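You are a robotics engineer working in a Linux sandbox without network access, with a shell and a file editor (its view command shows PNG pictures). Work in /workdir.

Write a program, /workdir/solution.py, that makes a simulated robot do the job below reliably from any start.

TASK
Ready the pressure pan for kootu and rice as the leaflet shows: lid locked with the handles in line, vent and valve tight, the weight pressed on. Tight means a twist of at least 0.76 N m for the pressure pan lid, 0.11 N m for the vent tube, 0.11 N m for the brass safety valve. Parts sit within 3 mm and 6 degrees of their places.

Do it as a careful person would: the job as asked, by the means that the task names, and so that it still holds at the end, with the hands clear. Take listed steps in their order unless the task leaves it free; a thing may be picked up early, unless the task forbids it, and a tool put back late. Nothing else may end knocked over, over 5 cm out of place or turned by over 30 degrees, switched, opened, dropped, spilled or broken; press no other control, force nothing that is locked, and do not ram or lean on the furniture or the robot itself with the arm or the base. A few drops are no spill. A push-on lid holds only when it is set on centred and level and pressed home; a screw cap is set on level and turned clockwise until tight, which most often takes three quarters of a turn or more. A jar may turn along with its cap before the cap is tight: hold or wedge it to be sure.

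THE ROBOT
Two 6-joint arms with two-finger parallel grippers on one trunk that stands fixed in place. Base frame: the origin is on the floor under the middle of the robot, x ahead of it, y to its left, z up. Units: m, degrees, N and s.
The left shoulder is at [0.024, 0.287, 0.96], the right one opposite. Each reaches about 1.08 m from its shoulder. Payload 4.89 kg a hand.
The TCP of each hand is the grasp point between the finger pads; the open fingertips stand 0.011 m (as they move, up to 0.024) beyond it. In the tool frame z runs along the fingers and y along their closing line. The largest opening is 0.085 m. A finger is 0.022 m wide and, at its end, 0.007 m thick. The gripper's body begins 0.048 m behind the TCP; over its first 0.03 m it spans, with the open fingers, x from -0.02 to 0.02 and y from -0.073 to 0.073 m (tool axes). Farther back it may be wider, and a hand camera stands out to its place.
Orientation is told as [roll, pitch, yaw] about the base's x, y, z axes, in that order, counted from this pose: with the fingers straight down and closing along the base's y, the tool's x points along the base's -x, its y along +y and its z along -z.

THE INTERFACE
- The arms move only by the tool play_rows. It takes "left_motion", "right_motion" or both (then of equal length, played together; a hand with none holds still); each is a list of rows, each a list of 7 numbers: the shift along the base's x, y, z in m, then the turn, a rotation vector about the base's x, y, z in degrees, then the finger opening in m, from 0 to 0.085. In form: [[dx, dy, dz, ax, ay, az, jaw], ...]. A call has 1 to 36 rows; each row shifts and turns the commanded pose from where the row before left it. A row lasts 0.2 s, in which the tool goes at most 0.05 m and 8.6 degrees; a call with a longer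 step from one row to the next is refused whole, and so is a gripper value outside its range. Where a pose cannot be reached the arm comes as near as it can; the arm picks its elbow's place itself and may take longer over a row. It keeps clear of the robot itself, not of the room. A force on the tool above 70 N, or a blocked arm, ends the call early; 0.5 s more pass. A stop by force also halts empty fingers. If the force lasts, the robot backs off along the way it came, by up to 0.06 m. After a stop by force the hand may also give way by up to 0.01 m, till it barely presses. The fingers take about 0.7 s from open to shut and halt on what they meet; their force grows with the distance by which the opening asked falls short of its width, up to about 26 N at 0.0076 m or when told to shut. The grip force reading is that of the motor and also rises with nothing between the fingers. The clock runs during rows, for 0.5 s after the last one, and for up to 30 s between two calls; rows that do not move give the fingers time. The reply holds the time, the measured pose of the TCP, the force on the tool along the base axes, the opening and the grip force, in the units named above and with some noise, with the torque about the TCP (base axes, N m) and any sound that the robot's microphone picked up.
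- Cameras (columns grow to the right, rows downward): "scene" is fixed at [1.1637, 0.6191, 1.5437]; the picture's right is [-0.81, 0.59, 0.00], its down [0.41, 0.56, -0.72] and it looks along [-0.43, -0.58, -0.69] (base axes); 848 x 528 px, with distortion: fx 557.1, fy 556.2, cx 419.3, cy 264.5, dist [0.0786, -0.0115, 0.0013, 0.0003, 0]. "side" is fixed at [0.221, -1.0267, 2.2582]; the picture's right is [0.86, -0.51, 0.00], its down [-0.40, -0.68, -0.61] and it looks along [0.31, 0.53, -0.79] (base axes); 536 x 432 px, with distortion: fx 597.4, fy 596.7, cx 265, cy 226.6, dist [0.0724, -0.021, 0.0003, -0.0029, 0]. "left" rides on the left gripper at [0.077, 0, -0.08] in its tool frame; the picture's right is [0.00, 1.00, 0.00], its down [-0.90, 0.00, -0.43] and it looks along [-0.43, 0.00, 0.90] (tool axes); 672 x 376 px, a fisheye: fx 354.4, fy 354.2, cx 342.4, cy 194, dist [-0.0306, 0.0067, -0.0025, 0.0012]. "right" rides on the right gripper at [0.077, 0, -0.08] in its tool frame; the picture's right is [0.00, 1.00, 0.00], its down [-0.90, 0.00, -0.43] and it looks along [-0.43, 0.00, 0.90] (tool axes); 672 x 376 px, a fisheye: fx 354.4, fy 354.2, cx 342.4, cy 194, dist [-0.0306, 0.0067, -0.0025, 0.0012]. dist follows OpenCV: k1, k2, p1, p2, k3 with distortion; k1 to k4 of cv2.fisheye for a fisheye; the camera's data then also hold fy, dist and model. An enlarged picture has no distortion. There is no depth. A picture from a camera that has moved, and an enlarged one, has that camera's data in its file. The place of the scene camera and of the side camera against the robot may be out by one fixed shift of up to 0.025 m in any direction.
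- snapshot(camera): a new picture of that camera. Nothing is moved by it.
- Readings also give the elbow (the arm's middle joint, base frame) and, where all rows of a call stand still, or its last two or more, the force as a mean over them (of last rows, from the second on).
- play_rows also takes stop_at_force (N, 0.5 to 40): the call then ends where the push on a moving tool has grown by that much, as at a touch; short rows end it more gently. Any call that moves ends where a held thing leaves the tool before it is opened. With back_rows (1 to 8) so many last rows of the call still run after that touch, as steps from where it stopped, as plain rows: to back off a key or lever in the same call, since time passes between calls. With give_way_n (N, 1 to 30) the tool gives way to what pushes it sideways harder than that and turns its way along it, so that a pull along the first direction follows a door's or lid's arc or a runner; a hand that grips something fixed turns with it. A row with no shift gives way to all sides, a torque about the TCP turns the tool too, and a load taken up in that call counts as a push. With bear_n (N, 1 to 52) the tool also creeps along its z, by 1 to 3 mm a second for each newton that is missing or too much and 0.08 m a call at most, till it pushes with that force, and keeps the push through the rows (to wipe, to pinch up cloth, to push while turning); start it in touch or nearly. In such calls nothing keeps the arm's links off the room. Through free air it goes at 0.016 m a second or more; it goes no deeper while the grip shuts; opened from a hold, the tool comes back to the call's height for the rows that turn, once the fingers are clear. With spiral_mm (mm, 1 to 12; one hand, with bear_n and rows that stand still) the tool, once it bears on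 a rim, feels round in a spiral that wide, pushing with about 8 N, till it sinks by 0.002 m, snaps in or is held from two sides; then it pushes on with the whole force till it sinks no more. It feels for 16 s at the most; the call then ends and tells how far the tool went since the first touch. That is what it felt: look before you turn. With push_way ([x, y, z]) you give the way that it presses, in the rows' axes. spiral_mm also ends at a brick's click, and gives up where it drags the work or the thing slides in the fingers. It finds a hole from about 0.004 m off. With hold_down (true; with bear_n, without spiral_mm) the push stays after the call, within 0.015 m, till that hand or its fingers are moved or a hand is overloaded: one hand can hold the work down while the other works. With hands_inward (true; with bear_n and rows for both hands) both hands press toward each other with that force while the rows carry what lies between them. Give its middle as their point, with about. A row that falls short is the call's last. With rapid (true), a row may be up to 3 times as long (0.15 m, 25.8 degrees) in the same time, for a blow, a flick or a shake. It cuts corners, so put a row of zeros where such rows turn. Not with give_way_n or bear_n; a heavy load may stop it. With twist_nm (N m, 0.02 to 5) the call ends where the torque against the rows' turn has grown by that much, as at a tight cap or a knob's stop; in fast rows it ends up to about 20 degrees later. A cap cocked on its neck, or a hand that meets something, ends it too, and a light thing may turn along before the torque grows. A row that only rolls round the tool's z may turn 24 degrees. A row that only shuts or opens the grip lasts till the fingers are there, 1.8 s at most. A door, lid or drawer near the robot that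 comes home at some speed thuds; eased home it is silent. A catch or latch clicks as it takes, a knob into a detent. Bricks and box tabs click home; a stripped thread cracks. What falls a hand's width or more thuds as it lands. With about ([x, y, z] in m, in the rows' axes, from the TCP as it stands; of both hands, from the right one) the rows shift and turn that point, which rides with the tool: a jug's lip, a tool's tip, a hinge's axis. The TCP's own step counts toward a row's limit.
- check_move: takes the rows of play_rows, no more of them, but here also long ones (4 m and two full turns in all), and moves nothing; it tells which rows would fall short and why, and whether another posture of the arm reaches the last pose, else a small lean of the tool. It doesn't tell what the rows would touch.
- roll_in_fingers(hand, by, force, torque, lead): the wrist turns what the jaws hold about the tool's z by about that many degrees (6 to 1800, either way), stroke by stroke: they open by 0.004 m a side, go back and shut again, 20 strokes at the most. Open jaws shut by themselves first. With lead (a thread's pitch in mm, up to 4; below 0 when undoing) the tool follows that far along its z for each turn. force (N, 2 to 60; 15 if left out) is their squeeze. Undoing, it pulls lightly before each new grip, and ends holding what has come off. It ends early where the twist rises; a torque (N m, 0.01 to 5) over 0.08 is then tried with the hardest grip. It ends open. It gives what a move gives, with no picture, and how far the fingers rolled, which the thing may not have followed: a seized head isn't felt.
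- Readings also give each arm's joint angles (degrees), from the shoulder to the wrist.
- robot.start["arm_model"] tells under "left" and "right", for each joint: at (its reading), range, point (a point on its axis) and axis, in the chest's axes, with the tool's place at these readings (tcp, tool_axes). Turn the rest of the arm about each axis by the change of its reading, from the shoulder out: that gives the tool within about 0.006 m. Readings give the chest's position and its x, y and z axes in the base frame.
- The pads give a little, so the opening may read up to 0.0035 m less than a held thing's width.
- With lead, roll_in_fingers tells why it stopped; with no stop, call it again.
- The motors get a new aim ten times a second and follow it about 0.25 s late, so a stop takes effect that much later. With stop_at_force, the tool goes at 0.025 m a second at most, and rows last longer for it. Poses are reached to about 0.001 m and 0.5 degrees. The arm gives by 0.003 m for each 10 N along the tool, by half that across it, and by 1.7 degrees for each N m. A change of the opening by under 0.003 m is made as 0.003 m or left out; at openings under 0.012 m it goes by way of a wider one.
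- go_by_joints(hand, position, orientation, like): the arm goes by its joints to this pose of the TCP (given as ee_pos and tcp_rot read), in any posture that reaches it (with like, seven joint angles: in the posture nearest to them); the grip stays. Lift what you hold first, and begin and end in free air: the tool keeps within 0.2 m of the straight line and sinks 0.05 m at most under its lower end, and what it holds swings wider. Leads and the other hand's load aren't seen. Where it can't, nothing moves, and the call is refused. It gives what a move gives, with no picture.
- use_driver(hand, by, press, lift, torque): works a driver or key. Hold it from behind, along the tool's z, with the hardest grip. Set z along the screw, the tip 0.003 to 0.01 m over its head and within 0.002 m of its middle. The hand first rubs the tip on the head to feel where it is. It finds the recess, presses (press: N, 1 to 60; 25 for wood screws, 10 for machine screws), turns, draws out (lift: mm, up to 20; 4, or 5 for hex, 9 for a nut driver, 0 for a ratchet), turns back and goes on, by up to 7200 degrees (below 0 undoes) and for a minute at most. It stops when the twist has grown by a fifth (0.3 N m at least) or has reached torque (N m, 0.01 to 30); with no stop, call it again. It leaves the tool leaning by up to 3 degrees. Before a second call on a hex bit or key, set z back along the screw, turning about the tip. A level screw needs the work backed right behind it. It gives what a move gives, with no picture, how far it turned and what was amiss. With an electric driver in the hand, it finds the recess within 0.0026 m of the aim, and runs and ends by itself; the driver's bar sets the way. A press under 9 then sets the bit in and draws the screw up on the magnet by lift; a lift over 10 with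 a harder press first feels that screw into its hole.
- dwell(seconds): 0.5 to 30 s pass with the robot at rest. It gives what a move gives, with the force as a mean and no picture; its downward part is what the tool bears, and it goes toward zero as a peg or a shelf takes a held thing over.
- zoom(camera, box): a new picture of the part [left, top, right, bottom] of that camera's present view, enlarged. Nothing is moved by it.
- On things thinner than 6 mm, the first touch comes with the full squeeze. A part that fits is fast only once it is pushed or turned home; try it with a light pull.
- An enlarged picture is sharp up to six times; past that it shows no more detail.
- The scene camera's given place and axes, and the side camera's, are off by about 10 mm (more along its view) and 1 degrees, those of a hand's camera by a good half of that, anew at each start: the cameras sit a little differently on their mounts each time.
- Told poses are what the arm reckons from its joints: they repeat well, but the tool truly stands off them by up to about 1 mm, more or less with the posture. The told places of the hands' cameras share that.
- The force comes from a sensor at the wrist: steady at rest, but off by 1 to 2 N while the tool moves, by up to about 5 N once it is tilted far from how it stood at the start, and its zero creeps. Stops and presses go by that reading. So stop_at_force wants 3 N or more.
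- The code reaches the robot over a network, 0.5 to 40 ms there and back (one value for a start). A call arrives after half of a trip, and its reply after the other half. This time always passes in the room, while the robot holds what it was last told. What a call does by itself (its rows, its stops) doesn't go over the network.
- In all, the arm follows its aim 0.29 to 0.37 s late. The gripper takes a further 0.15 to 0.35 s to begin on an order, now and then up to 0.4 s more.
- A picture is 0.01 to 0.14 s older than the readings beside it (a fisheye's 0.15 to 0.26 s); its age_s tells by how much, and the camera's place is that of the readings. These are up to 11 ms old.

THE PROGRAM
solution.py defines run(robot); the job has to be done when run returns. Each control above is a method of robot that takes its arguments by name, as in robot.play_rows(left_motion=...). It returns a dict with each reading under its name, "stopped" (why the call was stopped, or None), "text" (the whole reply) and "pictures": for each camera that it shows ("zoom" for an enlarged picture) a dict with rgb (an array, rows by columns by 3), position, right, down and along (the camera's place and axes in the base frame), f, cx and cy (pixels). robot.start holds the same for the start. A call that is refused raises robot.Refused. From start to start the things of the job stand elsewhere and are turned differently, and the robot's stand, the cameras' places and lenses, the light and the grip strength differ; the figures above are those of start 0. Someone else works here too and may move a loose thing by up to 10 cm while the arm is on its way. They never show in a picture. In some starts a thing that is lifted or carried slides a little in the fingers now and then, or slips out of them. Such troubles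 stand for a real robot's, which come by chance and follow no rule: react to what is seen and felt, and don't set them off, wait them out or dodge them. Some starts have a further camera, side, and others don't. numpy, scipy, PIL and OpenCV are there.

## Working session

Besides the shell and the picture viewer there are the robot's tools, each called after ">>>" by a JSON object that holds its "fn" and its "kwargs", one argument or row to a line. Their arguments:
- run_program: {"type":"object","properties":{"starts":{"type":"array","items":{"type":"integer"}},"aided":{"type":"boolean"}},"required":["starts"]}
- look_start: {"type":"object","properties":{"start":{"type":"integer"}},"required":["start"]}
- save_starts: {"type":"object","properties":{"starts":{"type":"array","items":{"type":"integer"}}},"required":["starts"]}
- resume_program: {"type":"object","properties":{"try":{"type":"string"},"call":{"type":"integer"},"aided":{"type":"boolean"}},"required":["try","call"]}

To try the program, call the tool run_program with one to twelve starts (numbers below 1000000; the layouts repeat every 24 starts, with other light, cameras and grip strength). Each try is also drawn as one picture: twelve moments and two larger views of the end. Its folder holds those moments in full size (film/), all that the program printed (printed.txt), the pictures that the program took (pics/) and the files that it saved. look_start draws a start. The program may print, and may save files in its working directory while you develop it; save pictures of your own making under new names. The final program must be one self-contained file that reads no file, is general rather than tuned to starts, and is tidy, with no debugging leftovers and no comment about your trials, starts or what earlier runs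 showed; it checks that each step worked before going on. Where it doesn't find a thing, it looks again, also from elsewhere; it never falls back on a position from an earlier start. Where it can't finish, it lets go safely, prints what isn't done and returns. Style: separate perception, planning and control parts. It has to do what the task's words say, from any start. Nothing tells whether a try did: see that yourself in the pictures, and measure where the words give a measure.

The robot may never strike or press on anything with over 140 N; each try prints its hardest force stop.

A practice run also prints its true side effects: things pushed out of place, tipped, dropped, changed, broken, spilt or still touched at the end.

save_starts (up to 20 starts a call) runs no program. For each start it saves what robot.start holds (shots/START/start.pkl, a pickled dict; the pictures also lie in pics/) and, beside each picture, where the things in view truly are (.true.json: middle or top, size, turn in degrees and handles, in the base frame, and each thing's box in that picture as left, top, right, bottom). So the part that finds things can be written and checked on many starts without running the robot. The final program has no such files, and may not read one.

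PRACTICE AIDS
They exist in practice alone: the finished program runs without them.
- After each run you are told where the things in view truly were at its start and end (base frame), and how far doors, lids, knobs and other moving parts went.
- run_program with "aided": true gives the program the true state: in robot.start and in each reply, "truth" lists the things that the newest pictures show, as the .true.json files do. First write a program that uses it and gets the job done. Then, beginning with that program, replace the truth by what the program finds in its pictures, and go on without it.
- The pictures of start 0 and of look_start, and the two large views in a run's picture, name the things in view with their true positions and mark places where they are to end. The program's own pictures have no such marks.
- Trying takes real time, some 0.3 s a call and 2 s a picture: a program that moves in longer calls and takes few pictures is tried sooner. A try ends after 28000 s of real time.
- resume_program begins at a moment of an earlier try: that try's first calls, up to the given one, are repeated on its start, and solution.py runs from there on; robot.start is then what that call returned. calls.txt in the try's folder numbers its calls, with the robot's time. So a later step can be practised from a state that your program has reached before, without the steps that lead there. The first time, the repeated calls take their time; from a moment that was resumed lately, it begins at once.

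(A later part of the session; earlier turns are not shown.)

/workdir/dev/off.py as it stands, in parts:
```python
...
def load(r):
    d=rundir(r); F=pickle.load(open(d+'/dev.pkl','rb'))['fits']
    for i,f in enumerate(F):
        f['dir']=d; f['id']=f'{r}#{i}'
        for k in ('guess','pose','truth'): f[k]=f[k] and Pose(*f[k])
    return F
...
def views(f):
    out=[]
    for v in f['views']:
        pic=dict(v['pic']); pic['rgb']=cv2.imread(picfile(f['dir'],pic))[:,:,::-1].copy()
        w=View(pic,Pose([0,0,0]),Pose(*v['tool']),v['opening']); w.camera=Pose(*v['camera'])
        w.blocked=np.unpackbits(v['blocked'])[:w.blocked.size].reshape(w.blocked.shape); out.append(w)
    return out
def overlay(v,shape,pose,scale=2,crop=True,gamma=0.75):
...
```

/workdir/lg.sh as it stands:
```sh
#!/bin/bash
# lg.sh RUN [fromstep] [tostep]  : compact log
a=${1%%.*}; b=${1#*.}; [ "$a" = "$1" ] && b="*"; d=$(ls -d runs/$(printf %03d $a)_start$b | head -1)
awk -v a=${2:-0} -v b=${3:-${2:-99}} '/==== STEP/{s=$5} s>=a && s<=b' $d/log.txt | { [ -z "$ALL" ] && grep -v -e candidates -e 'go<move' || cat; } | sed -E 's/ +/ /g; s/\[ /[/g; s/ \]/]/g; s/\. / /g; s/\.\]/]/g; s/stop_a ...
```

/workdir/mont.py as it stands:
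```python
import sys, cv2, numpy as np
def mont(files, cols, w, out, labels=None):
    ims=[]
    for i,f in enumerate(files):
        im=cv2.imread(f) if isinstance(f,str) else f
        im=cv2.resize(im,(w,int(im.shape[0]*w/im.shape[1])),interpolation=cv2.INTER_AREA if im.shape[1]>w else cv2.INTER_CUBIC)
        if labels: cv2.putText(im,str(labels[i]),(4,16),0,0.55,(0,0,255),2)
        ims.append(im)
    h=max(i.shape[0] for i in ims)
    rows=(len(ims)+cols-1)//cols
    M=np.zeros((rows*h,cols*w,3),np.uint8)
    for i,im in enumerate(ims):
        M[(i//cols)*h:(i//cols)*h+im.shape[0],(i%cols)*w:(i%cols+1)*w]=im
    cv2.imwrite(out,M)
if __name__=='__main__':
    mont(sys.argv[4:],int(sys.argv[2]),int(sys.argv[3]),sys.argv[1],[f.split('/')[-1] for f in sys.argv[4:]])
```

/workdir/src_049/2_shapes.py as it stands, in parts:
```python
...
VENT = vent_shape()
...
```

>>> {"fn": "run_program", "kwargs": {
  "starts": [504,505,506,507,508,509,510,511,512,513,514,515]
}}

```text
start 504: the program ran to its end; ended at 1007 s after 456 calls; force stops 0; side effects: none; picture: runs/050_start504/film.png
truly, at the start (base frame, m): pressure pan middle [0.854, -0.048, 0.796], turned -177.0 degrees; lifting trivet middle [0.768, -0.277, 0.794], turned -92.0 degrees; rice pan middle [0.753, -0.475, 0.766], turned -92.0 degrees; cabbage pan middle [0.94, -0.3, 0.766], turned -92.0 degrees; flat pan cover middle [0.926, -0.48, 0.755], turned -92.0 degrees; red washer middle [0.739, 0.417, 0.754], turned -91.0 degrees; black washer middle [0.737, 0.277, 0.754], turned -91.0 degrees; pressure pan lid middle [0.897, 0.275, 0.769], turned -91.0 degrees; vent tube middle [0.738, 0.347, 0.765], turned -91.0 degrees; brass safety valve middle [0.735, 0.207,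 0.752], turned -91.0 degrees; small whistle weight middle [0.734, 0.137, 0.767], turned -91.0 degrees; teal tray middle [0.847, 0.275, 0.748], turned -91.0 degrees; teal tray middle [0.843, -0.377, 0.746], turned -92.0 degrees
truly, at the end (base frame, m): pressure pan middle [0.853, -0.045, 0.796], turned -178.0 degrees; lifting trivet middle [0.92, -0.043, 0.795], turned -179.0 degrees; rice pan middle [0.919, -0.043, 0.774], turned -90.0 degrees; cabbage pan middle [0.919, -0.042, 0.813], turned -90.0 degrees; flat pan cover middle [0.919, -0.043, 0.841], turned -91.0 degrees; red washer middle [0.92, -0.043, 0.884], turned -71.0 degrees; black washer middle [0.737, 0.277, 0.754], turned -91.0 degrees; pressure pan lid middle [0.855, -0.047, 0.87], turned -177.0 degrees; vent tube middle [0.894, -0.068, 0.888], turned -80.0 degrees; brass safety valve middle [0.735, 0.207, 0.752], turned -91.0 degrees; small whistle weight middle [0.734, 0.137, 0.767], turned -91.0 degrees
9@232: The lid is locked with 1.38 N m, 2.4 degrees off the line.
11@273: Trouble: the vent tube is not seen on the lid.
11@308: Trouble: the vent tube was not found.
11@343: Trouble: the vent tube was not found.
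11@378: Trouble: the vent tube was not found.
11@413: Trouble: the vent tube was not found.
11@448: Trouble: the vent tube was not found.
11@456: Stopped, since the vent tube was not found. Not done: the vent tube tight; the black washer on its stud; the s | calls 456 pics 165 2288s

start 505: the program ran to its end; ended at 845 s after 332 calls; force stops 0; side effects: none; picture: runs/050_start505/film.png
truly, at the start (base frame, m): pressure pan middle [0.862, -0.05, 0.796], turned -180.0 degrees; lifting trivet middle [0.766, -0.282, 0.794], turned -90.0 degrees; rice pan middle [0.758, -0.48, 0.766], turned -90.0 degrees; cabbage pan middle [0.94, -0.299, 0.766], turned -90.0 degrees; flat pan cover middle [0.931, -0.479, 0.755], turned -90.0 degrees; red washer middle [0.737, 0.405, 0.754], turned -90.0 degrees; black washer middle [0.737, 0.265, 0.754], turned -90.0 degrees; pressure pan lid middle [0.897, 0.266, 0.769], turned -90.0 degrees; vent tube middle [0.737, 0.335, 0.765], turned -90.0 degrees; brass safety valve middle [0.737, 0.195, 0.752], turned -90.0 degrees; small whistle weight middle [0.737, 0.125, 0.767], turned -90.0 degrees
truly, at the end (base frame, m): pressure pan middle [0.86, -0.047, 0.796], turned -180.0 degrees; lifting trivet middle [0.93, -0.045, 0.795], turned 1.0 degrees; rice pan middle [0.93, -0.046, 0.774], turned -90.0 degrees; cabbage pan middle [0.93, -0.045, 0.813], turned -89.0 degrees; flat pan cover middle [0.929, -0.046, 0.841], turned -89.0 degrees; red washer middle [0.927, -0.046, 0.884], turned -107.0 degrees; black washer middle [0.977, -0.048, 0.883], turned -82.0 degrees; pressure pan lid middle [0.863, -0.044, 0.87], turned 178.0 degrees; vent tube middle [0.927, -0.047, 0.906], turned 24.0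 degrees; brass safety valve middle [0.977, -0.048, 0.892], turned -97.0 degrees; small whistle weight middle [0.927, -0.047, 0.928], turned 40.0 degrees
9@227: The lid is locked with 1.41 N m, -1.8 degrees off the line.
11@270: The vent tube is down on its washer and holds 0.18 N m.
13@309: The safety valve is down on its washer and holds 0.18 N m.
15@332: The pressure pan is ready. | calls 332 pics 89 1926s

start 506: the program ran to its end; ended at 572 s after 293 calls; force stops 0; side effects: none; picture: runs/050_start506/film.png
truly, at the start (base frame, m): pressure pan middle [0.85, -0.104, 0.796], turned 179.0 degrees; lifting trivet middle [0.763, -0.316, 0.794], turned -90.0 degrees; rice pan middle [0.753, -0.514, 0.766], turned -90.0 degrees; cabbage pan middle [0.936, -0.334, 0.766], turned -90.0 degrees; flat pan cover middle [0.926, -0.514, 0.755], turned -90.0 degrees; red washer middle [0.745, 0.365, 0.754], turned -92.0 degrees; black washer middle [0.741, 0.225, 0.754], turned -92.0 degrees; pressure pan lid middle [0.901, 0.221, 0.769], turned -92.0 degrees; vent tube middle [0.743, 0.295, 0.765], turned -92.0 degrees; brass safety valve middle [0.739, 0.155, 0.752], turned -92.0 degrees; small whistle weight middle [0.737, 0.085, 0.767], turned -92.0 degrees; teal tray middle [0.841, -0.414, 0.746], turned -90.0 degrees
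truly, at the end (base frame, m): pressure pan middle [0.675, -0.071, 0.796], turned 178.0 degrees; lifting trivet middle [0.742, -0.075, 0.795], turned -3.0 degrees; rice pan middle [0.741, -0.074, 0.774], turned -91.0 degrees; cabbage pan middle [0.742, -0.074, 0.813], turned -91.0 degrees; flat pan cover middle [0.926, -0.514, 0.755], turned -90.0 degrees; red washer middle [0.745, 0.365, 0.754], turned -92.0 degrees; black washer middle [0.741, 0.225, 0.754], turned -92.0 degrees; pressure pan lid middle [0.901, 0.221, 0.769], turned -92.0 degrees; vent tube middle [0.743, 0.295, 0.765], turned -92.0 degrees; brass safety valve middle [0.739, 0.155, 0.752], turned -92.0 degrees; small whistle weight middle [0.737, 0.085, 0.767], turned -92.0 degrees
4@104: Trouble: the cabbage pan was not found.
4@137: Trouble: the cabbage pan was not found.
4@178: Trouble: the cabbage pan was not found.
4@224: Trouble: the cabbage pan is not seen in the pan.
4@257: Trouble: the cabbage pan was not found.
4@290: Trouble: the cabbage pan was not found.
4@293: Stopped, since the cabbage pan was not found. Not done: the cabbage pan on the rice pan; the cover on the cabb | calls 293 pics 126 666s

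start 507: the program ran to its end; ended at 801 s after 323 calls; force stops 0; side effects: none; picture: runs/050_start507/film.png
truly, at the start (base frame, m): pressure pan middle [0.862, 0.0, 0.796], turned -180.0 degrees; lifting trivet middle [0.769, -0.217, 0.794], turned -90.0 degrees; rice pan middle [0.759, -0.415, 0.766], turned -90.0 degrees; cabbage pan middle [0.942, -0.235, 0.766], turned -90.0 degrees; flat pan cover middle [0.932, -0.415, 0.755], turned -90.0 degrees; red washer middle [0.734, 0.458, 0.754], turned -88.0 degrees; black washer middle [0.74, 0.318, 0.754], turned -88.0 degrees; pressure pan lid middle [0.899, 0.325, 0.769], turned -88.0 degrees; vent tube middle [0.737, 0.388, 0.765], turned -88.0 degrees; brass safety valve middle [0.742, 0.248, 0.752], turned -88.0 degrees; small whistle weight middle [0.745, 0.178, 0.767], turned -88.0 degrees; teal tray middle [0.85, 0.322, 0.748], turned -88.0 degrees
truly, at the end (base frame, m): pressure pan middle [0.856, 0.005, 0.796], turned 179.0 degrees; lifting trivet middle [0.923, 0.005, 0.795], turned -1.0 degrees; rice pan middle [0.923, 0.005, 0.774], turned -92.0 degrees; cabbage pan middle [0.924, 0.006, 0.813], turned -91.0 degrees; flat pan cover middle [0.923, 0.005, 0.841], turned -91.0 degrees; red washer middle [0.922, 0.004, 0.884], turned -77.0 degrees; black washer middle [0.973, 0.004, 0.883], turned -31.0 degrees; pressure pan lid middle [0.858, 0.005, 0.87], turned 180.0 degrees; vent tube middle [0.923, 0.004, 0.906], turned -34.0 degrees; brass safety valve middle [0.973, 0.004, 0.892], turned 5.0 degrees; small whistle weight middle [0.923, 0.004, 0.928], turned 41.0 degrees
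9@205: The lid is locked with 1.34 N m, 1.1 degrees off the line.
11@250: The vent tube is down on its washer and holds 0.18 N m.
13@295: The safety valve is down on its washer and holds 0.18 N m.
15@323: The pressure pan is ready. | calls 323 pics 82 1931s

start 508: the program ran to its end; ended at 817 s after 331 calls; force stops 0; side effects: none; picture: runs/050_start508/film.png
truly, at the start (base frame, m): pressure pan middle [0.808, -0.113, 0.796], turned 180.0 degrees; lifting trivet middle [0.726, -0.324, 0.794], turned -91.0 degrees; rice pan middle [0.713, -0.522, 0.766], turned -91.0 degrees; cabbage pan middle [0.898, -0.344, 0.766], turned -91.0 degrees; flat pan cover middle [0.886, -0.524, 0.755], turned -91.0 degrees; red washer middle [0.69, 0.35, 0.754], turned -90.0 degrees; black washer middle [0.69, 0.21, 0.754], turned -90.0 degrees; pressure pan lid middle [0.85, 0.21, 0.769], turned -90.0 degrees; vent tube middle [0.69, 0.28, 0.765], turned -90.0 degrees; brass safety valve middle [0.69, 0.14, 0.752], turned -90.0 degrees; small whistle weight middle [0.689, 0.07, 0.767], turned -90.0 degrees; teal tray middle [0.8, 0.21, 0.748], turned -90.0 degrees
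truly, at the end (base frame, m): pressure pan middle [0.802, -0.114, 0.796], turned -176.0 degrees; lifting trivet middle [0.872, -0.107, 0.795], turned -175.0 degrees; rice pan middle [0.873, -0.105, 0.774], turned -87.0 degrees; cabbage pan middle [0.872, -0.104, 0.813], turned -85.0 degrees; flat pan cover middle [0.871, -0.105, 0.841], turned -86.0 degrees; red washer middle [0.869, -0.109, 0.884], turned -104.0 degrees; black washer middle [0.919, -0.108, 0.883], turned -79.0 degrees; pressure pan lid middle [0.804, -0.112, 0.87], turned -178.0 degrees; vent tube middle [0.868, -0.11, 0.906], turned -97.0 degrees; brass safety valve middle [0.918, -0.108, 0.892], turned -85.0 degrees; small whistle weight middle [0.868, -0.11, 0.928], turned 40.0 degrees
truly, parts that move: second window handle turns from 0 (shut) to 90 (open) degrees: 0 at the start, 0 to 0 on the way, 0 at the end
9@215: The lid is locked with 1.36 N m, -0.8 degrees off the line.
11@260: The vent tube is down on its washer and holds 0.18 N m.
13@304: The safety valve is down on its washer and holds 0.18 N m.
15@331: The pressure pan is ready. | calls 331 pics 83 1944s

start 509: the program ran to its end; ended at 796 s after 318 calls; force stops 0; side effects: none; picture: runs/050_start509/film.png
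truly, at the start (base frame, m): pressure pan middle [0.751, -0.006, 0.796], turned 179.0 degrees; lifting trivet middle [0.653, -0.215, 0.794], turned -90.0 degrees; rice pan middle [0.643, -0.413, 0.766], turned -90.0 degrees; cabbage pan middle [0.826, -0.233, 0.766], turned -90.0 degrees; flat pan cover middle [0.816, -0.413, 0.755], turned -90.0 degrees; red washer middle [0.637, 0.455, 0.754], turned -90.0 degrees; black washer middle [0.637, 0.315, 0.754], turned -90.0 degrees; pressure pan lid middle [0.797, 0.316, 0.769], turned -90.0 degrees; vent tube middle [0.637, 0.385, 0.765], turned -90.0 degrees; brass safety valve middle [0.637, 0.245, 0.752], turned -90.0 degrees; small whistle weight middle [0.637, 0.175, 0.767], turned -90.0 degrees; teal tray middle [0.747, 0.315, 0.748], turned -90.0 degrees; teal tray middle [0.731, -0.313, 0.746], turned -90.0 degrees
truly, at the end (base frame, m): pressure pan middle [0.75, -0.003, 0.796], turned 179.0 degrees; lifting trivet middle [0.818, -0.004, 0.795], turned 178.0 degrees; rice pan middle [0.818, -0.004, 0.774], turned -93.0 degrees; cabbage pan middle [0.818, -0.003, 0.813], turned -92.0 degrees; flat pan cover middle [0.817, -0.004, 0.841], turned -92.0 degrees; red washer middle [0.817, -0.004, 0.884], turned 34.0 degrees; black washer middle [0.867, -0.005, 0.883], turned -34.0 degrees; pressure pan lid middle [0.753, -0.003, 0.87], turned 179.0 degrees; vent tube middle [0.817, -0.004, 0.906], turned -34.0 degrees; brass safety valve middle [0.867, -0.005, 0.892], turned -35.0 degrees; small whistle weight middle [0.817, -0.004, 0.928], turned -34.0 degrees; teal tray middle [0.731, -0.313, 0.746], turned -90.0 degrees; teal tray middle [0.747, 0.315, 0.748], turned -90.0 degrees
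9@200: The lid is locked with 1.47 N m, 2.6 degrees off the line.
11@240: The vent tube is down on its washer and holds 0.18 N m.
13@267: Trouble: the safety valve is no longer where it was seen.
13@292: The safety valve is down on its washer and holds 0.18 N m.
15@318: The pressure pan is ready. | calls 318 pics 83 1872s

start 510: the program ran to its end; ended at 860 s after 356 calls; force stops 0; side effects: none; picture: runs/050_start510/film.png
truly, at the start (base frame, m): pressure pan middle [0.798, 0.04, 0.796], turned -176.0 degrees; lifting trivet middle [0.718, -0.182, 0.794], turned -92.0 degrees; rice pan middle [0.701, -0.38, 0.766], turned -92.0 degrees; cabbage pan middle [0.89, -0.206, 0.766], turned -92.0 degrees; flat pan cover middle [0.874, -0.386, 0.755], turned -92.0 degrees; red washer middle [0.687, 0.505, 0.754], turned -90.0 degrees; black washer middle [0.687, 0.365, 0.754], turned -90.0 degrees; pressure pan lid middle [0.847, 0.366, 0.769], turned -90.0 degrees; vent tube middle [0.687, 0.435, 0.765], turned -90.0 degrees; brass safety valve middle [0.687, 0.295, 0.752], turned -90.0 degrees; small whistle weight middle [0.687, 0.225, 0.767], turned -90.0 degrees; teal tray middle [0.797, 0.365, 0.748], turned -90.0 degrees; teal tray middle [0.792, -0.283, 0.746], turned -92.0 degrees
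truly, at the end (base frame, m): pressure pan middle [0.796, 0.043, 0.796], turned -177.0 degrees; lifting trivet middle [0.862, 0.047, 0.795], turned -177.0 degrees; rice pan middle [0.863, 0.045, 0.774], turned -89.0 degrees; cabbage pan middle [0.863, 0.047, 0.813], turned -89.0 degrees; flat pan cover middle [0.863, 0.046, 0.841], turned -90.0 degrees; red washer middle [0.862, 0.047, 0.884], turned -108.0 degrees; black washer middle [0.912, 0.049, 0.883], turned -81.0 degrees; pressure pan lid middle [0.798, 0.043, 0.87], turned -177.0 degrees; vent tube middle [0.862, 0.046, 0.906], turned -45.0 degrees; brass safety valve middle [0.912, 0.049, 0.892], turned 11.0 degrees; small whistle weight middle [0.862, 0.046, 0.928], turned -35.0 degrees
9@246: The lid is locked with 1.46 N m, 1.5 degrees off the line.
11@288: The vent tube is down on its washer and holds 0.18 N m.
13@331: The safety valve is down on its washer and holds 0.18 N m.
15@356: The pressure pan is ready. | calls 356 pics 81 2122s

start 511: the program ran to its end; ended at 886 s after 368 calls; force stops 0; side effects: none; picture: runs/050_start511/film.png
truly, at the start (base frame, m): pressure pan middle [0.812, -0.05, 0.796], turned -180.0 degrees; lifting trivet middle [0.712, -0.282, 0.794], turned -86.0 degrees; rice pan middle [0.715, -0.48, 0.766], turned -86.0 degrees; cabbage pan middle [0.886, -0.289, 0.766], turned -86.0 degrees; flat pan cover middle [0.887, -0.469, 0.755], turned -86.0 degrees; red washer middle [0.693, 0.415, 0.754], turned -93.0 degrees; black washer middle [0.687, 0.275, 0.754], turned -93.0 degrees; pressure pan lid middle [0.847, 0.269, 0.769], turned -93.0 degrees; vent tube middle [0.69, 0.345, 0.765], turned -93.0 degrees; brass safety valve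 middle [0.684, 0.205, 0.752], turned -93.0 degrees; small whistle weight middle [0.681, 0.135, 0.767], turned -93.0 degrees; teal tray middle [0.796, -0.375, 0.746], turned -86.0 degrees
truly, at the end (base frame, m): pressure pan middle [0.808, -0.045, 0.796], turned 179.0 degrees; lifting trivet middle [0.874, -0.046, 0.795], turned -2.0 degrees; rice pan middle [0.875, -0.047, 0.774], turned -89.0 degrees; cabbage pan middle [0.876, -0.045, 0.813], turned -88.0 degrees; flat pan cover middle [0.875, -0.046, 0.841], turned -88.0 degrees; red washer middle [0.875, -0.046, 0.884], turned -84.0 degrees; black washer middle [0.925, -0.048, 0.883], turned -38.0 degrees; pressure pan lid middle [0.81, -0.045, 0.87], turned 179.0 degrees; vent tube middle [0.875, -0.047, 0.906], turned -37.0 degrees; brass safety valve middle [0.925, -0.048, 0.892], turned -86.0 degrees; small whistle weight middle [0.875, -0.047, 0.928], turned -52.0 degrees
9@251: The lid is locked with 1.37 N m, 0.9 degrees off the line.
11@297: The vent tube is down on its washer and holds 0.18 N m.
13@341: The safety valve is down on its washer and holds 0.18 N m.
15@368: The pressure pan is ready. | calls 368 pics 80 2128s

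start 512: the program ran to its end; ended at 434 s after 204 calls; force stops 0; side effects: none; picture: runs/050_start512/film.png
truly, at the start (base frame, m): pressure pan middle [0.857, -0.013, 0.796], turned -177.0 degrees; lifting trivet middle [0.774, -0.234, 0.794], turned -91.0 degrees; rice pan middle [0.76, -0.431, 0.766], turned -91.0 degrees; cabbage pan middle [0.947, -0.255, 0.766], turned -91.0 degrees; flat pan cover middle [0.933, -0.435, 0.755], turned -91.0 degrees; red washer middle [0.739, 0.448, 0.754], turned -89.0 degrees; black washer middle [0.742, 0.308, 0.754], turned -89.0 degrees; pressure pan lid middle [0.902, 0.311, 0.769], turned -89.0 degrees; vent tube middle [0.74, 0.378, 0.765], turned -89.0 degrees; brass safety valve middle [0.743, 0.238, 0.752], turned -89.0 degrees; small whistle weight middle [0.744, 0.168, 0.767], turned -89.0 degrees; teal tray middle [0.852, 0.31, 0.748], turned -89.0 degrees
truly, at the end (base frame, m): pressure pan middle [0.856, -0.01, 0.796], turned -178.0 degrees; lifting trivet middle [0.923, -0.006, 0.795], turned -180.0 degrees; rice pan middle [0.923, -0.006, 0.774], turned -88.0 degrees; cabbage pan middle [0.923, -0.006, 0.813], turned -90.0 degrees; flat pan cover middle [0.922, -0.007, 0.841], turned -89.0 degrees; red washer middle [0.739, 0.448, 0.754], turned -89.0 degrees; black washer middle [0.742, 0.308, 0.754], turned -89.0 degrees; pressure pan lid middle [0.884, 0.001, 0.875], turned -147.0 degrees; vent tube middle [0.74, 0.378, 0.765], turned -89.0 degrees; brass safety valve middle [0.743, 0.238, 0.752], turned -89.0 degrees; small whistle weight middle [0.744, 0.168, 0.767], turned -89.0 degrees
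8@177: Trouble: the lid slipped out of the fingers.
8@181: Trouble: the lid is not seen down on the pan.
8@184: Trouble: the lid is not seen down on the pan.
8@187: Trouble: the lid is not seen down on the pan.
8@190: Trouble: the lid is not seen down on the pan.
8@193: Trouble: the lid is not seen down on the pan.
8@196: Trouble: the lid is not seen down on the pan.
8@204: Stopped, since the lid is not seen down on the pan. Not done: the lid set on; the lid locked; the red washer o | calls 204 pics 66 601s

start 513: the program ran to its end; ended at 812 s after 325 calls; force stops 0; side effects: none; picture: runs/050_start513/film.png
truly, at the start (base frame, m): pressure pan middle [0.812, 0.1, 0.796], turned -180.0 degrees; lifting trivet middle [0.713, -0.112, 0.794], turned -92.0 degrees; rice pan middle [0.696, -0.31, 0.766], turned -92.0 degrees; cabbage pan middle [0.885, -0.136, 0.766], turned -92.0 degrees; flat pan cover middle [0.869, -0.316, 0.755], turned -92.0 degrees; red washer middle [0.687, 0.555, 0.754], turned -90.0 degrees; black washer middle [0.687, 0.415, 0.754], turned -90.0 degrees; pressure pan lid middle [0.847, 0.416, 0.769], turned -90.0 degrees; vent tube middle [0.687, 0.485, 0.765], turned -90.0 degrees; brass safety valve middle [0.687, 0.345, 0.752], turned -90.0 degrees; small whistle weight middle [0.687, 0.275, 0.767], turned -90.0 degrees; teal tray middle [0.787, -0.213, 0.746], turned -92.0 degrees; teal tray middle [0.797, 0.415, 0.748], turned -90.0 degrees
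truly, at the end (base frame, m): pressure pan middle [0.811, 0.099, 0.796], turned 179.0 degrees; lifting trivet middle [0.878, 0.098, 0.795], turned 179.0 degrees; rice pan middle [0.878, 0.098, 0.774], turned -97.0 degrees; cabbage pan middle [0.878, 0.098, 0.813], turned -93.0 degrees; flat pan cover middle [0.877, 0.099, 0.841], turned -93.0 degrees; red washer middle [0.877, 0.099, 0.884], turned -116.0 degrees; black washer middle [0.927, 0.098, 0.883], turned -36.0 degrees; pressure pan lid middle [0.813, 0.099, 0.87], turned 179.0 degrees; vent tube middle [0.878, 0.098, 0.906], turned -23.0 degrees; brass safety valve middle [0.928, 0.098, 0.892], turned -34.0 degrees; small whistle weight middle [0.878, 0.098, 0.928], turned -36.0 degrees
9@206: The lid is locked with 1.32 N m, 1.0 degrees off the line.
11@235: Trouble: the vent tube has slid in the fingers.
11@261: The vent tube is down on its washer and holds 0.18 N m.
13@300: The safety valve is down on its washer and holds 0.18 N m.
15@325: The pressure pan is ready. | calls 325 pics 87 1965s

start 514: the program ran to its end; ended at 759 s after 298 calls; force stops 0; side effects: none; picture: runs/050_start514/film.png
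truly, at the start (base frame, m): pressure pan middle [0.762, -0.1, 0.796], turned -180.0 degrees; lifting trivet middle [0.664, -0.337, 0.794], turned -87.0 degrees; rice pan middle [0.664, -0.536, 0.766], turned -87.0 degrees; cabbage pan middle [0.837, -0.346, 0.766], turned -87.0 degrees; flat pan cover middle [0.837, -0.526, 0.755], turned -87.0 degrees; red washer middle [0.637, 0.355, 0.754], turned -90.0 degrees; black washer middle [0.637, 0.215, 0.754], turned -90.0 degrees; pressure pan lid middle [0.797, 0.216, 0.769], turned -90.0 degrees; vent tube middle [0.637, 0.285, 0.765], turned -90.0 degrees; brass safety valve middle [0.637, 0.145, 0.752], turned -90.0 degrees; small whistle weight middle [0.637, 0.075, 0.767], turned -90.0 degrees; teal tray middle [0.747, 0.215, 0.748], turned -90.0 degrees
truly, at the end (base frame, m): pressure pan middle [0.76, -0.096, 0.796], turned 178.0 degrees; lifting trivet middle [0.825, -0.099, 0.795], turned -3.0 degrees; rice pan middle [0.826, -0.099, 0.774], turned -88.0 degrees; cabbage pan middle [0.826, -0.099, 0.813], turned -88.0 degrees; flat pan cover middle [0.826, -0.098, 0.841], turned -89.0 degrees; red washer middle [0.826, -0.099, 0.884], turned -12.0 degrees; black washer middle [0.876, -0.099, 0.883], turned -35.0 degrees; pressure pan lid middle [0.762, -0.097, 0.87], turned 179.0 degrees; vent tube middle [0.826, -0.098, 0.906], turned -35.0 degrees; brass safety valve middle [0.876, -0.1, 0.892], turned -41.0 degrees; small whistle weight middle [0.826, -0.098, 0.928], turned -20.0 degrees; second window handle middle [0.639, 0.729, 1.277], turned to 0.0 degrees (shut 0.0, open 90.0); teal tray middle [0.747, -0.431, 0.746], turned -87.0 degrees
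truly, parts that move: second window handle turns from 0 (shut) to 90 (open) degrees: 0 at the start, 0 to 0 on the way, 0 at the end
9@190: The lid is locked with 1.32 N m, 1.5 degrees off the line.
11@232: The vent tube is down on its washer and holds 0.18 N m.
13@271: The safety valve is down on its washer and holds 0.18 N m.
15@298: The pressure pan is ready. | calls 298 pics 77 1823s

start 515: the program ran to its end; ended at 826 s after 331 calls; force stops 0; side effects: none; picture: runs/050_start515/film.png
truly, at the start (base frame, m): pressure pan middle [0.85, -0.054, 0.796], turned 179.0 degrees; lifting trivet middle [0.752, -0.277, 0.794], turned -91.0 degrees; rice pan middle [0.74, -0.475, 0.766], turned -91.0 degrees; cabbage pan middle [0.925, -0.297, 0.766], turned -91.0 degrees; flat pan cover middle [0.913, -0.477, 0.755], turned -91.0 degrees; red washer middle [0.728, 0.398, 0.754], turned -87.0 degrees; black washer middle [0.734, 0.259, 0.754], turned -87.0 degrees; pressure pan lid middle [0.894, 0.266, 0.769], turned -87.0 degrees; vent tube middle [0.731, 0.329, 0.765], turned -87.0 degrees; brass safety valve middle [0.737, 0.189, 0.752], turned -87.0 degrees; small whistle weight middle [0.74, 0.119, 0.767], turned -87.0 degrees; teal tray middle [0.829, -0.376, 0.746], turned -91.0 degrees; teal tray middle [0.844, 0.263, 0.748], turned -87.0 degrees
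truly, at the end (base frame, m): pressure pan middle [0.842, -0.051, 0.796], turned 178.0 degrees; lifting trivet middle [0.909, -0.055, 0.795], turned 177.0 degrees; rice pan middle [0.909, -0.053, 0.774], turned -95.0 degrees; cabbage pan middle [0.91, -0.053, 0.813], turned -96.0 degrees; flat pan cover middle [0.909, -0.053, 0.841], turned -93.0 degrees; red washer middle [0.908, -0.053, 0.884], turned -76.0 degrees; black washer middle [0.959, -0.055, 0.883], turned -32.0 degrees; pressure pan lid middle [0.844, -0.051, 0.87], turned 178.0 degrees; vent tube middle [0.909, -0.053, 0.906], turned -42.0 degrees; brass safety valve middle [0.959, -0.055, 0.892], turned 30.0 degrees; small whistle weight middle [0.909, -0.053, 0.928], turned 42.0 degrees
4@92: Trouble: the cabbage pan slipped out of the fingers.
9@223: The lid is locked with 1.52 N m, 0.8 degrees off the line.
11@270: The vent tube is down on its washer and holds 0.18 N m.
13@307: The safety valve is down on its washer and holds 0.18 N m.
15@331: The pressure pan is ready. | calls 331 pics 89 1989s
```

```bash
cd /workdir; for s in 504 506 512; do cp -r runs/050_start$s/pics tmp/keep/050_start$s; ls tmp/keep/050_start$s | wc -l; done; ./lg.sh 50.504 11 | head -40 | cut -c1-260; echo; ./lg.sh 50.512 8 | head -22 | cut -c1-200; grep -B2 -m1 'lid slipped' runs/050_start512/log.txt | cut -c1-250
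```

```text
338
260
140
[252 549s] ==== STEP 11 the vent tube tight
[254 553s] #134 resting_pose VENT 076_zoom [738.1 346.8 743.8] y-0.9 t0.1 e0.92 c0.86 dg [10.4 -0.4 -0.2] 0.6s
[256 556s] #135 refine VENT 077_zoom [738.1 346.8 743.7] y-0.9 t0.1 e0.91 c0.86 dg [0 0 -0.1] 0.1s
[256 556s] #136 locate VENT 077_zoom [738.3 346.9 743.4] y-1.0 t0.0 e0.89 c0.40 dg [0.2 0.1 -0.4] 0.1s
[257 559s] L lower_to<grasp {sf: 4.0} [737.9 346.7 769.3] [-0.3 0 -1] w33.5 F [0.5 -0.3 0.3] 
[258 561s] L shut<grasp [737.9 346.7 769.3] [-0.3 0 -1] w18.8 F [0.5 -0.3 0.4] 
[259 562s] L go<rise [737.7 346.6 794.4] [-0.3 0 -1] w18.8 F [0.4 0.2 -0.3] 
[261 568s] #137 held_pose VENT 078_zoom [757.5 -27 912.4] y54.8 t0.3 e0.48 c0.06 dg [1.1 1.8 0] 0.4s
[262 570s] L go<slip_over [755.3 -30.9 923.5] [-0.6 0.1 55.1] w18.8 F [0.6 0 0.4] 
[263 572s] L lower_to<slip_over {sf: 3} [755.2 -30.7 916.7] [-0.6 0.1 55.1] w18.8 F [0.9 -0.2 1] {stopped: touch} 
[264 574s] L open<leave [755.2 -30.7 916.7] [-0.6 0.1 55.1] w28.4 F [0.3 0.1 0.6] 
[265 576s] L settle<screw_on [756.2 -29.8 916.5] [-0.6 0.1 55.1] w28.4 F [0.7 -0.2 0.8] 
[266 577s] L settle<screw_on [757.3 -29.9 916.6] [-0.6 0.1 55.1] w28.4 F [0.4 -0.1 0.7] 
[267 579s] L settle<screw_on [756.6 -28.9 916.9] [-0.6 0.1 55.1] w28.4 F [0.5 -0.4 -0.1] 
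[268 582s] L screw_on<<lambda> {by: 1800, force: 30, torque: 0.18, lead: 1.25} [756.2 -29 918.5] [-0.6 0.1 55.1] w0.0 F [0.8 -0.2 0.7] {stopped: the grip shut on nothing, fingers rolled: 0.0, strokes: 0} 
[269 584s] L go<rise [756.2 -29.1 970.7] [-0.6 0.1 55.1] w28.1 F [0.5 0.1 -0.2] 
[271 586s] #138 locate VENT 079_zoom [755.9 -32 883.9] y25.7 t0.0 e0.36 c0.05 dg [-0.8 -2.8 -1.1] 0.5s
[273 589s] #139 refine VENT 080_zoom [755.9 -32 885.2] y29.4 t0.1 e0.21 c0.08 dg [0 -0 0.1] 0.1s
[273 589s] #140 refine VENT 080_zoom [755.8 -32 887.6] y29.1 t0.0 e0.19 c0.16 dg [-0 -0 -0.4] 0.0s
[273 589s] #141 refine VENT 080_zoom [755.9 -32.1 891.5] y26.4 t0.1 e0.17 c0.20 dg [0 -0.1 0.4] 0.0s
[273 589s] !!! Trouble: the vent tube is not seen on the lid.
[274 591s] L go<rise [748.3 -42.4 1003.9] [0 -0.1 55.1] w85.3 F [0.5 -0 -0.1] 
[288 618s] #166 resting_pose VENT 087_zoom [679.4 82.4 744] y14.3 t0.0 e0.11 c0.42 dg [-3.1 -7 0] 2.6s
[294 632s] #175 resting_pose VENT 090_zoom [1017.3 105 740] y3.3 t0.0 e0.16 c0.37 dg [11.7 -3.2 -4] 2.5s
[296 638s] #176 resting_pose VENT 091_zoom [956.5 70.8 744] y-60.8 t0.0 e0.08 c0.28 dg [0.4 -1.8 0] 2.5s
[298 644s] #177 resting_pose VENT 092_zoom [905.5 469.9 744] y-44.2 t0.0 e0.10 c0.28 dg [-16.7 13.8 -0] 2.6s
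[300 648s] #178 resting_pose VENT 093_zoom [839.1 473.9 740] y27.4 t0.0 e0.14 c0.23 dg [1.5 4.7 -4] 2.6s
[302 653s] #179 resting_pose VENT 094_zoom [862.5 473.1 740] y-26.7 t0.0 e0.07 c0.26 dg [-18.3 5.9 -4] 2.3s
[304 658s] #180 resting_pose VENT 095_zoom [1018.3 151.1 740] y-58.9 t0.0 e0.15 c0.37 dg [13.3 -4.8 -4] 2.4s
[306 662s] #181 resting_pose VENT 096_zoom [1013.5 118.3 744] y1.3 t0.0 e0.17 c0.45 dg [3.1 -10.6 0] 1.8s
[308 666s] #182 resting_pose VENT 097_zoom [1015.9 120.2 744] y9.7 t0.0 e0.10 c0.54 dg [10.6 13.5 -0] 1.8s
[308 666s] !!! Trouble: the vent tube was not found.
[309 670s] L go<rise [928.3 174.6 889.3] [-0.1 0.2 29.5] w85.3 F [0.5 0.1 -0.1] 
[323 697s] #207 resting_pose VENT 104_zoom [681 81.4 740] y-23.2 t0.0 e0.13 c0.32 dg [-2.7 -7.3 -4] 2.1s
[329 712s] #216 resting_pose VENT 107_zoom [703.7 476.5 744] y34.8 t0.0 e0.10 c0.18 dg [1.5 0.1 0] 2.1s
[331 717s] #217 resting_pose VENT 108_zoom [996.3 309.2 740] y1.7 t0.0 e0.06 c0.14 dg [-4.4 -15.1 -4] 2.1s
[333 722s] #218 resting_pose VENT 109_zoom [1016.9 106.3 740] y-0.2 t0.0 e0.14 c0.36 dg [13.6 1.4 -4] 2.2s
[335 727s] #219 resting_pose VENT 110_zoom [796.8 474.3 744] y31.0 t0.0 e0.14 c0.19 dg [17.9 6.1 -0] 2.3s
[337 731s] #220 resting_pose VENT 111_zoom [901.6 473.3 740] y26.8 t0.0 e0.12 c0.25 dg [1.2 7.5 -4] 2.4s
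[339 736s] #221 resting_pose VENT 112_zoom [1017.2 122.3 740] y0.0 t0.0 e0.13 c0.42 dg [9.1 -4.6 -4] 2.7s

[167 364s] ==== STEP 8 the lid set on
[169 369s] #106 resting_pose PAN 058_zoom [797.1 7.7 740.9] y-178.8 t0.1 e0.82 c0.86 dg [0.5 -0 0.9] 0.4s
[169 369s] #107 refine PAN 058_zoom [796.9 7.7 741.4] y-178.8 t0.0 e0.76 c0.86 dg [-0.2 0 0.5] 0.0s
[171 373s] #108 resting_pose LID 059_zoom [901.6 375 743.6] y-87.6 t0.1 e0.67 c0.91 dg [0.4 -5.1 -0.4] 1.1s
[173 376s] #109 refine LID 060_left [901.6 375 743.6] y-87.8 t0.2 e0.59 c0.91 dg [-0.1 0 -0.1] 0.1s
[173 376s] #110 locate LID 060_left [901.5 375.2 743.7] y-88.4 t0.4 e0.59 c0.72 dg [-0.1 0.1 0.1] 0.1s
[174 378s] L lower_to<grasp {sf: 4.0} [900.6 400.3 801.4] [-0.1 0 2.4] w75.1 F [0.3 -0.7 0.9] 
[175 380s] L shut<grasp [900.6 400.6 801.8] [-0.2 -0.1 2.4] w58.5 F [0.5 -0.6 0.9] 
[176 382s] L go<rise [901 400.5 826.2] [0.2 -0.1 2.4] w58.5 F [0.3 -0.6 -3.8] 
[177 386s] !!! Trouble: the lid slipped out of the fingers.
[178 388s] L open<recover [819.1 23.6 936.4] [-0.3 0.1 -58] w12.8 F [0.5 -0.4 0.8] 
[179 390s] L go<rise [819.2 23.6 976.1] [-0.3 0 -58] w12.8 F [-0.2 -1.1 0.6] 
[181 393s] #111 locate LID 061_zoom [799.5 9.5 845] y-151.5 t0.0 e0.09 c0.49 dg [1.9 -0.4 0] 0.5s
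[181 393s] #112 locate LID 061_zoom [799.6 9.7 845.2] y-162.7 t0.0 e0.09 c0.91 dg [0.1 0.2 0.2] 0.1s
[181 393s] !!! Trouble: the lid is not seen down on the pan.
[182 396s] L go<rise [777.2 9.9 1083.7] [0 0.3 0.1] w84.8 F [-0.1 -0.5 0.2] 
[184 397s] #113 locate LID 062_zoom [799.5 9.5 844.9] y-151.0 t0.0 e0.09 c0.49 dg [1.9 -0.4 -0.1] 0.5s
[184 397s] #114 locate LID 062_zoom [796 12.4 845.9] y-162.1 t0.0 e0.10 c0.91 dg [-3.5 2.8 1] 0.1s
[184 397s] !!! Trouble: the lid is not seen down on the pan.
[185 400s] L go<rise [777.4 9.9 1083.7] [-0.1 -0.2 0.1] w84.8 F [0 -0.3 0.3] 
[187 401s] #115 locate LID 063_zoom [791.8 15.8 845.4] y-152.6 t0.0 e0.07 c0.91 dg [-5.9 5.9 0.4] 0.4s
[187 401s] #116 locate LID 063_zoom [794.9 12.7 845.8] y-160.2 t0.0 e0.10 c0.91 dg [3.1 -3.1 0.4] 0.1s
[176 382s] L go<rise  [901.  400.5 826.2] [ 0.2 -0.1  2.4] w58.5 F [ 0.3 -0.6 -3.8] T [0.29, 0.02, 0.0]   
[177 386s] L go<move  [819.5  23.5 936.3] [ -0.3   0.1 -57.9] w3.6 F [ 0.4 -0.2  0.3] T [-0.01, 0.05, 0.0] {'stopped': 'stopped in row 19 (left hand): the held thing left the tool; the commanded pose is now the measured one'}  
[177 386s] !!! Trouble: the lid slipped out of the fingers.
```

```bash
cd /workdir && ./lg.sh 50.506 4 | grep -v -E 'c0\.[012][0-9] ' | cut -c1-150 | awk 'NR<=12 || /locate|held|!!!|refine/' | head -50
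```

```text
[70 158s] ==== STEP 4 the cabbage pan on the rice pan
[104 214s] !!! Trouble: the cabbage pan was not found.
[105 217s] R go<rise [933.9 -333.2 945.8] [-0.1 0 -0.2] w85.1 F [0 -0.7 0.6] 
[137 276s] !!! Trouble: the cabbage pan was not found.
[138 278s] R go<rise [934.7 -332.7 945.5] [0.3 -0.2 -0.2] w85.1 F [-0.2 -0.5 0.5] 
[178 347s] !!! Trouble: the cabbage pan was not found.
[179 350s] R go<rise [909.3 -443.8 946.2] [0.2 -0.2 -0.3] w85.1 F [-0.1 -0.7 0.9] 
[205 399s] #142 resting_pose CABBAGE 089_zoom [934.2 -334.9 747.7] y0.1 t2.3 e0.64 c0.38 dg [2.5 -4.3 3.7] 2.2s
[207 402s] #143 refine CABBAGE 090_right [934.9 -335.2 746.7] y0.0 t1.2 e0.57 c0.37 dg [0.7 -0.3 -1.1] 0.1s
[208 405s] R lower_to<grasp {sf: 4.0} [935.6 -400.7 799.1] [1.9 1.3 -0.1] w22.4 F [0.1 -0.3 0.8] 
[209 406s] R shut<grasp [935.3 -401 798.5] [1.5 1.3 -0.1] w4.2 F [0.1 -0.6 0.7] 
[210 408s] R go<rise [935.3 -400.9 823.4] [2 1.5 -0.1] w4.2 F [-0.2 -0.5 -2.6] 
[212 413s] #146 locate PAN 091_right [740.4 -71.7 740.3] y178.3 t0.0 e0.90 c0.47 dg [-1 -0.1 0.3] 0.1s
[220 430s] #148 refine PAN 092_zoom [741.2 -74 740.8] y177.7 t0.1 e0.76 c0.73 dg [-0 -0.1 0.2] 0.0s
[224 439s] !!! Trouble: the cabbage pan is not seen in the pan.
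[227 445s] #152 refine PAN 095_zoom [741.2 -74.2 741.1] y177.7 t0.1 e0.78 c0.74 dg [-0.1 -0.1 0.4] 0.0s
[231 452s] #154 refine PAN 097_zoom [741.4 -73.7 740.8] y177.7 t0.1 e0.76 c0.80 dg [-0 -0.1 0.2] 0.0s
[257 501s] !!! Trouble: the cabbage pan was not found.
[260 507s] #178 refine PAN 111_zoom [741.5 -73.9 740.8] y177.7 t0.1 e0.77 c0.75 dg [-0 -0.1 0.2] 0.0s
[264 514s] #180 refine PAN 113_zoom [741.4 -73.9 740.9] y177.7 t0.1 e0.76 c0.75 dg [-0 -0.1 0.2] 0.0s
[290 564s] !!! Trouble: the cabbage pan was not found.
[293 572s] !!! Stopped, since the cabbage pan was not found Not done: the cabbage pan on the rice pan; the cover on the cabbage pan; the left hands ca
```

```bash
cd /workdir && ALL=1 ./lg.sh 50.506 4 | grep -e 'CABBAGE' | cut -c1-130 | awk 'NR<=6 || /locate/' ; python3 - <<'E'
import sys; sys.path.insert(0,'dev')
from off import *
ims=[]
F=load('50.506'); f=[f for f in F if f['shape']=='CABBAGE' and f['kind']=='resting_pose'][0]; ims.append(views(f)[0].picture['rgb'][:,:,::-1])
f=[f for f in F if f['shape']=='CABBAGE' and f['who']=='is_in_pan'][0]; ims.append(views(f)[0].picture['rgb'][:,:,::-1])
F=load('50.512'); ims.append(views(F[111])[0].picture['rgb'][:,:,::-1])
F=load('50.504')
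for i in (137,138,139): ims.append(overlay(views(F[i])[-1],VENT,F[i]['pose'],crop=False))
ims=[cv2.resize(i,(500,500),interpolation=cv2.INTER_AREA) for i in ims]
cv2.imwrite('tmp/a.png',np.vstack([np.hstack(ims[:3]),np.hstack(ims[3:])]))
E
```

```text
[72 163s] #42 candidates CABBAGE 024_right [901.4 -513.6 743.9] y-0.0 t0.0 e0.29 c0.20 dg [0 0 0] 0.6s
[72 163s] #43 candidates CABBAGE 024_right [940 -345.5 746.5] y0.0 t0.0 e0.26 c0.14 dg [0 0 0] 0.6s
[74 166s] #44 candidates CABBAGE 025_right [1034.6 -695.2 743.7] y-0.0 t0.0 e0.24 c0.65 dg [0 0 0] 0.8s
[74 166s] #45 candidates CABBAGE 025_right [1100.1 -769.3 743.4] y0.0 t0.0 e0.18 c0.92 dg [0 0 0] 0.8s
[76 170s] #46 candidates CABBAGE 026_right [932.4 -329.6 751] y0.0 t0.1 e0.74 c0.06 dg [0 0 0] 0.8s
[76 170s] #47 candidates CABBAGE 026_right [915 -345.3 746.1] y0.0 t0.1 e0.32 c0.15 dg [0 0 0] 0.8s
[207 402s] #144 locate CABBAGE 090_right [935.8 -334.4 744.4] y0.0 t0.9 e0.85 c0.06 dg [0.9 0.8 -2.2] 0.1s
[222 436s] #149 locate CABBAGE 093_zoom [742.1 -74.6 790.9] y-2.3 t0.0 e0.99 c0.11 dg [0.7 -0.1 -0.1] 0.2s
[224 439s] #150 locate CABBAGE 094_zoom [742.4 -74.6 791.1] y-2.3 t0.0 e0.97 c0.09 dg [1 -0 0.1] 0.3s
[233 457s] #155 locate CABBAGE 098_zoom [742.3 -74.6 790.8] y-2.3 t0.0 e0.99 c0.08 dg [0.6 -0.2 -0.2] 0.2s
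[235 460s] #156 locate CABBAGE 099_zoom [742.3 -74.5 790.9] y-2.3 t0.0 e0.95 c0.08 dg [0.6 -0.2 -0.1] 0.2s
[266 519s] #181 locate CABBAGE 114_zoom [742.2 -74.6 790.9] y-2.3 t0.0 e0.99 c0.09 dg [0.5 -0.1 -0.1] 0.2s
[268 523s] #182 locate CABBAGE 115_zoom [742 -74.7 791.1] y-2.3 t0.0 e0.96 c0.07 dg [0.2 -0.2 0.1] 0.2s
```

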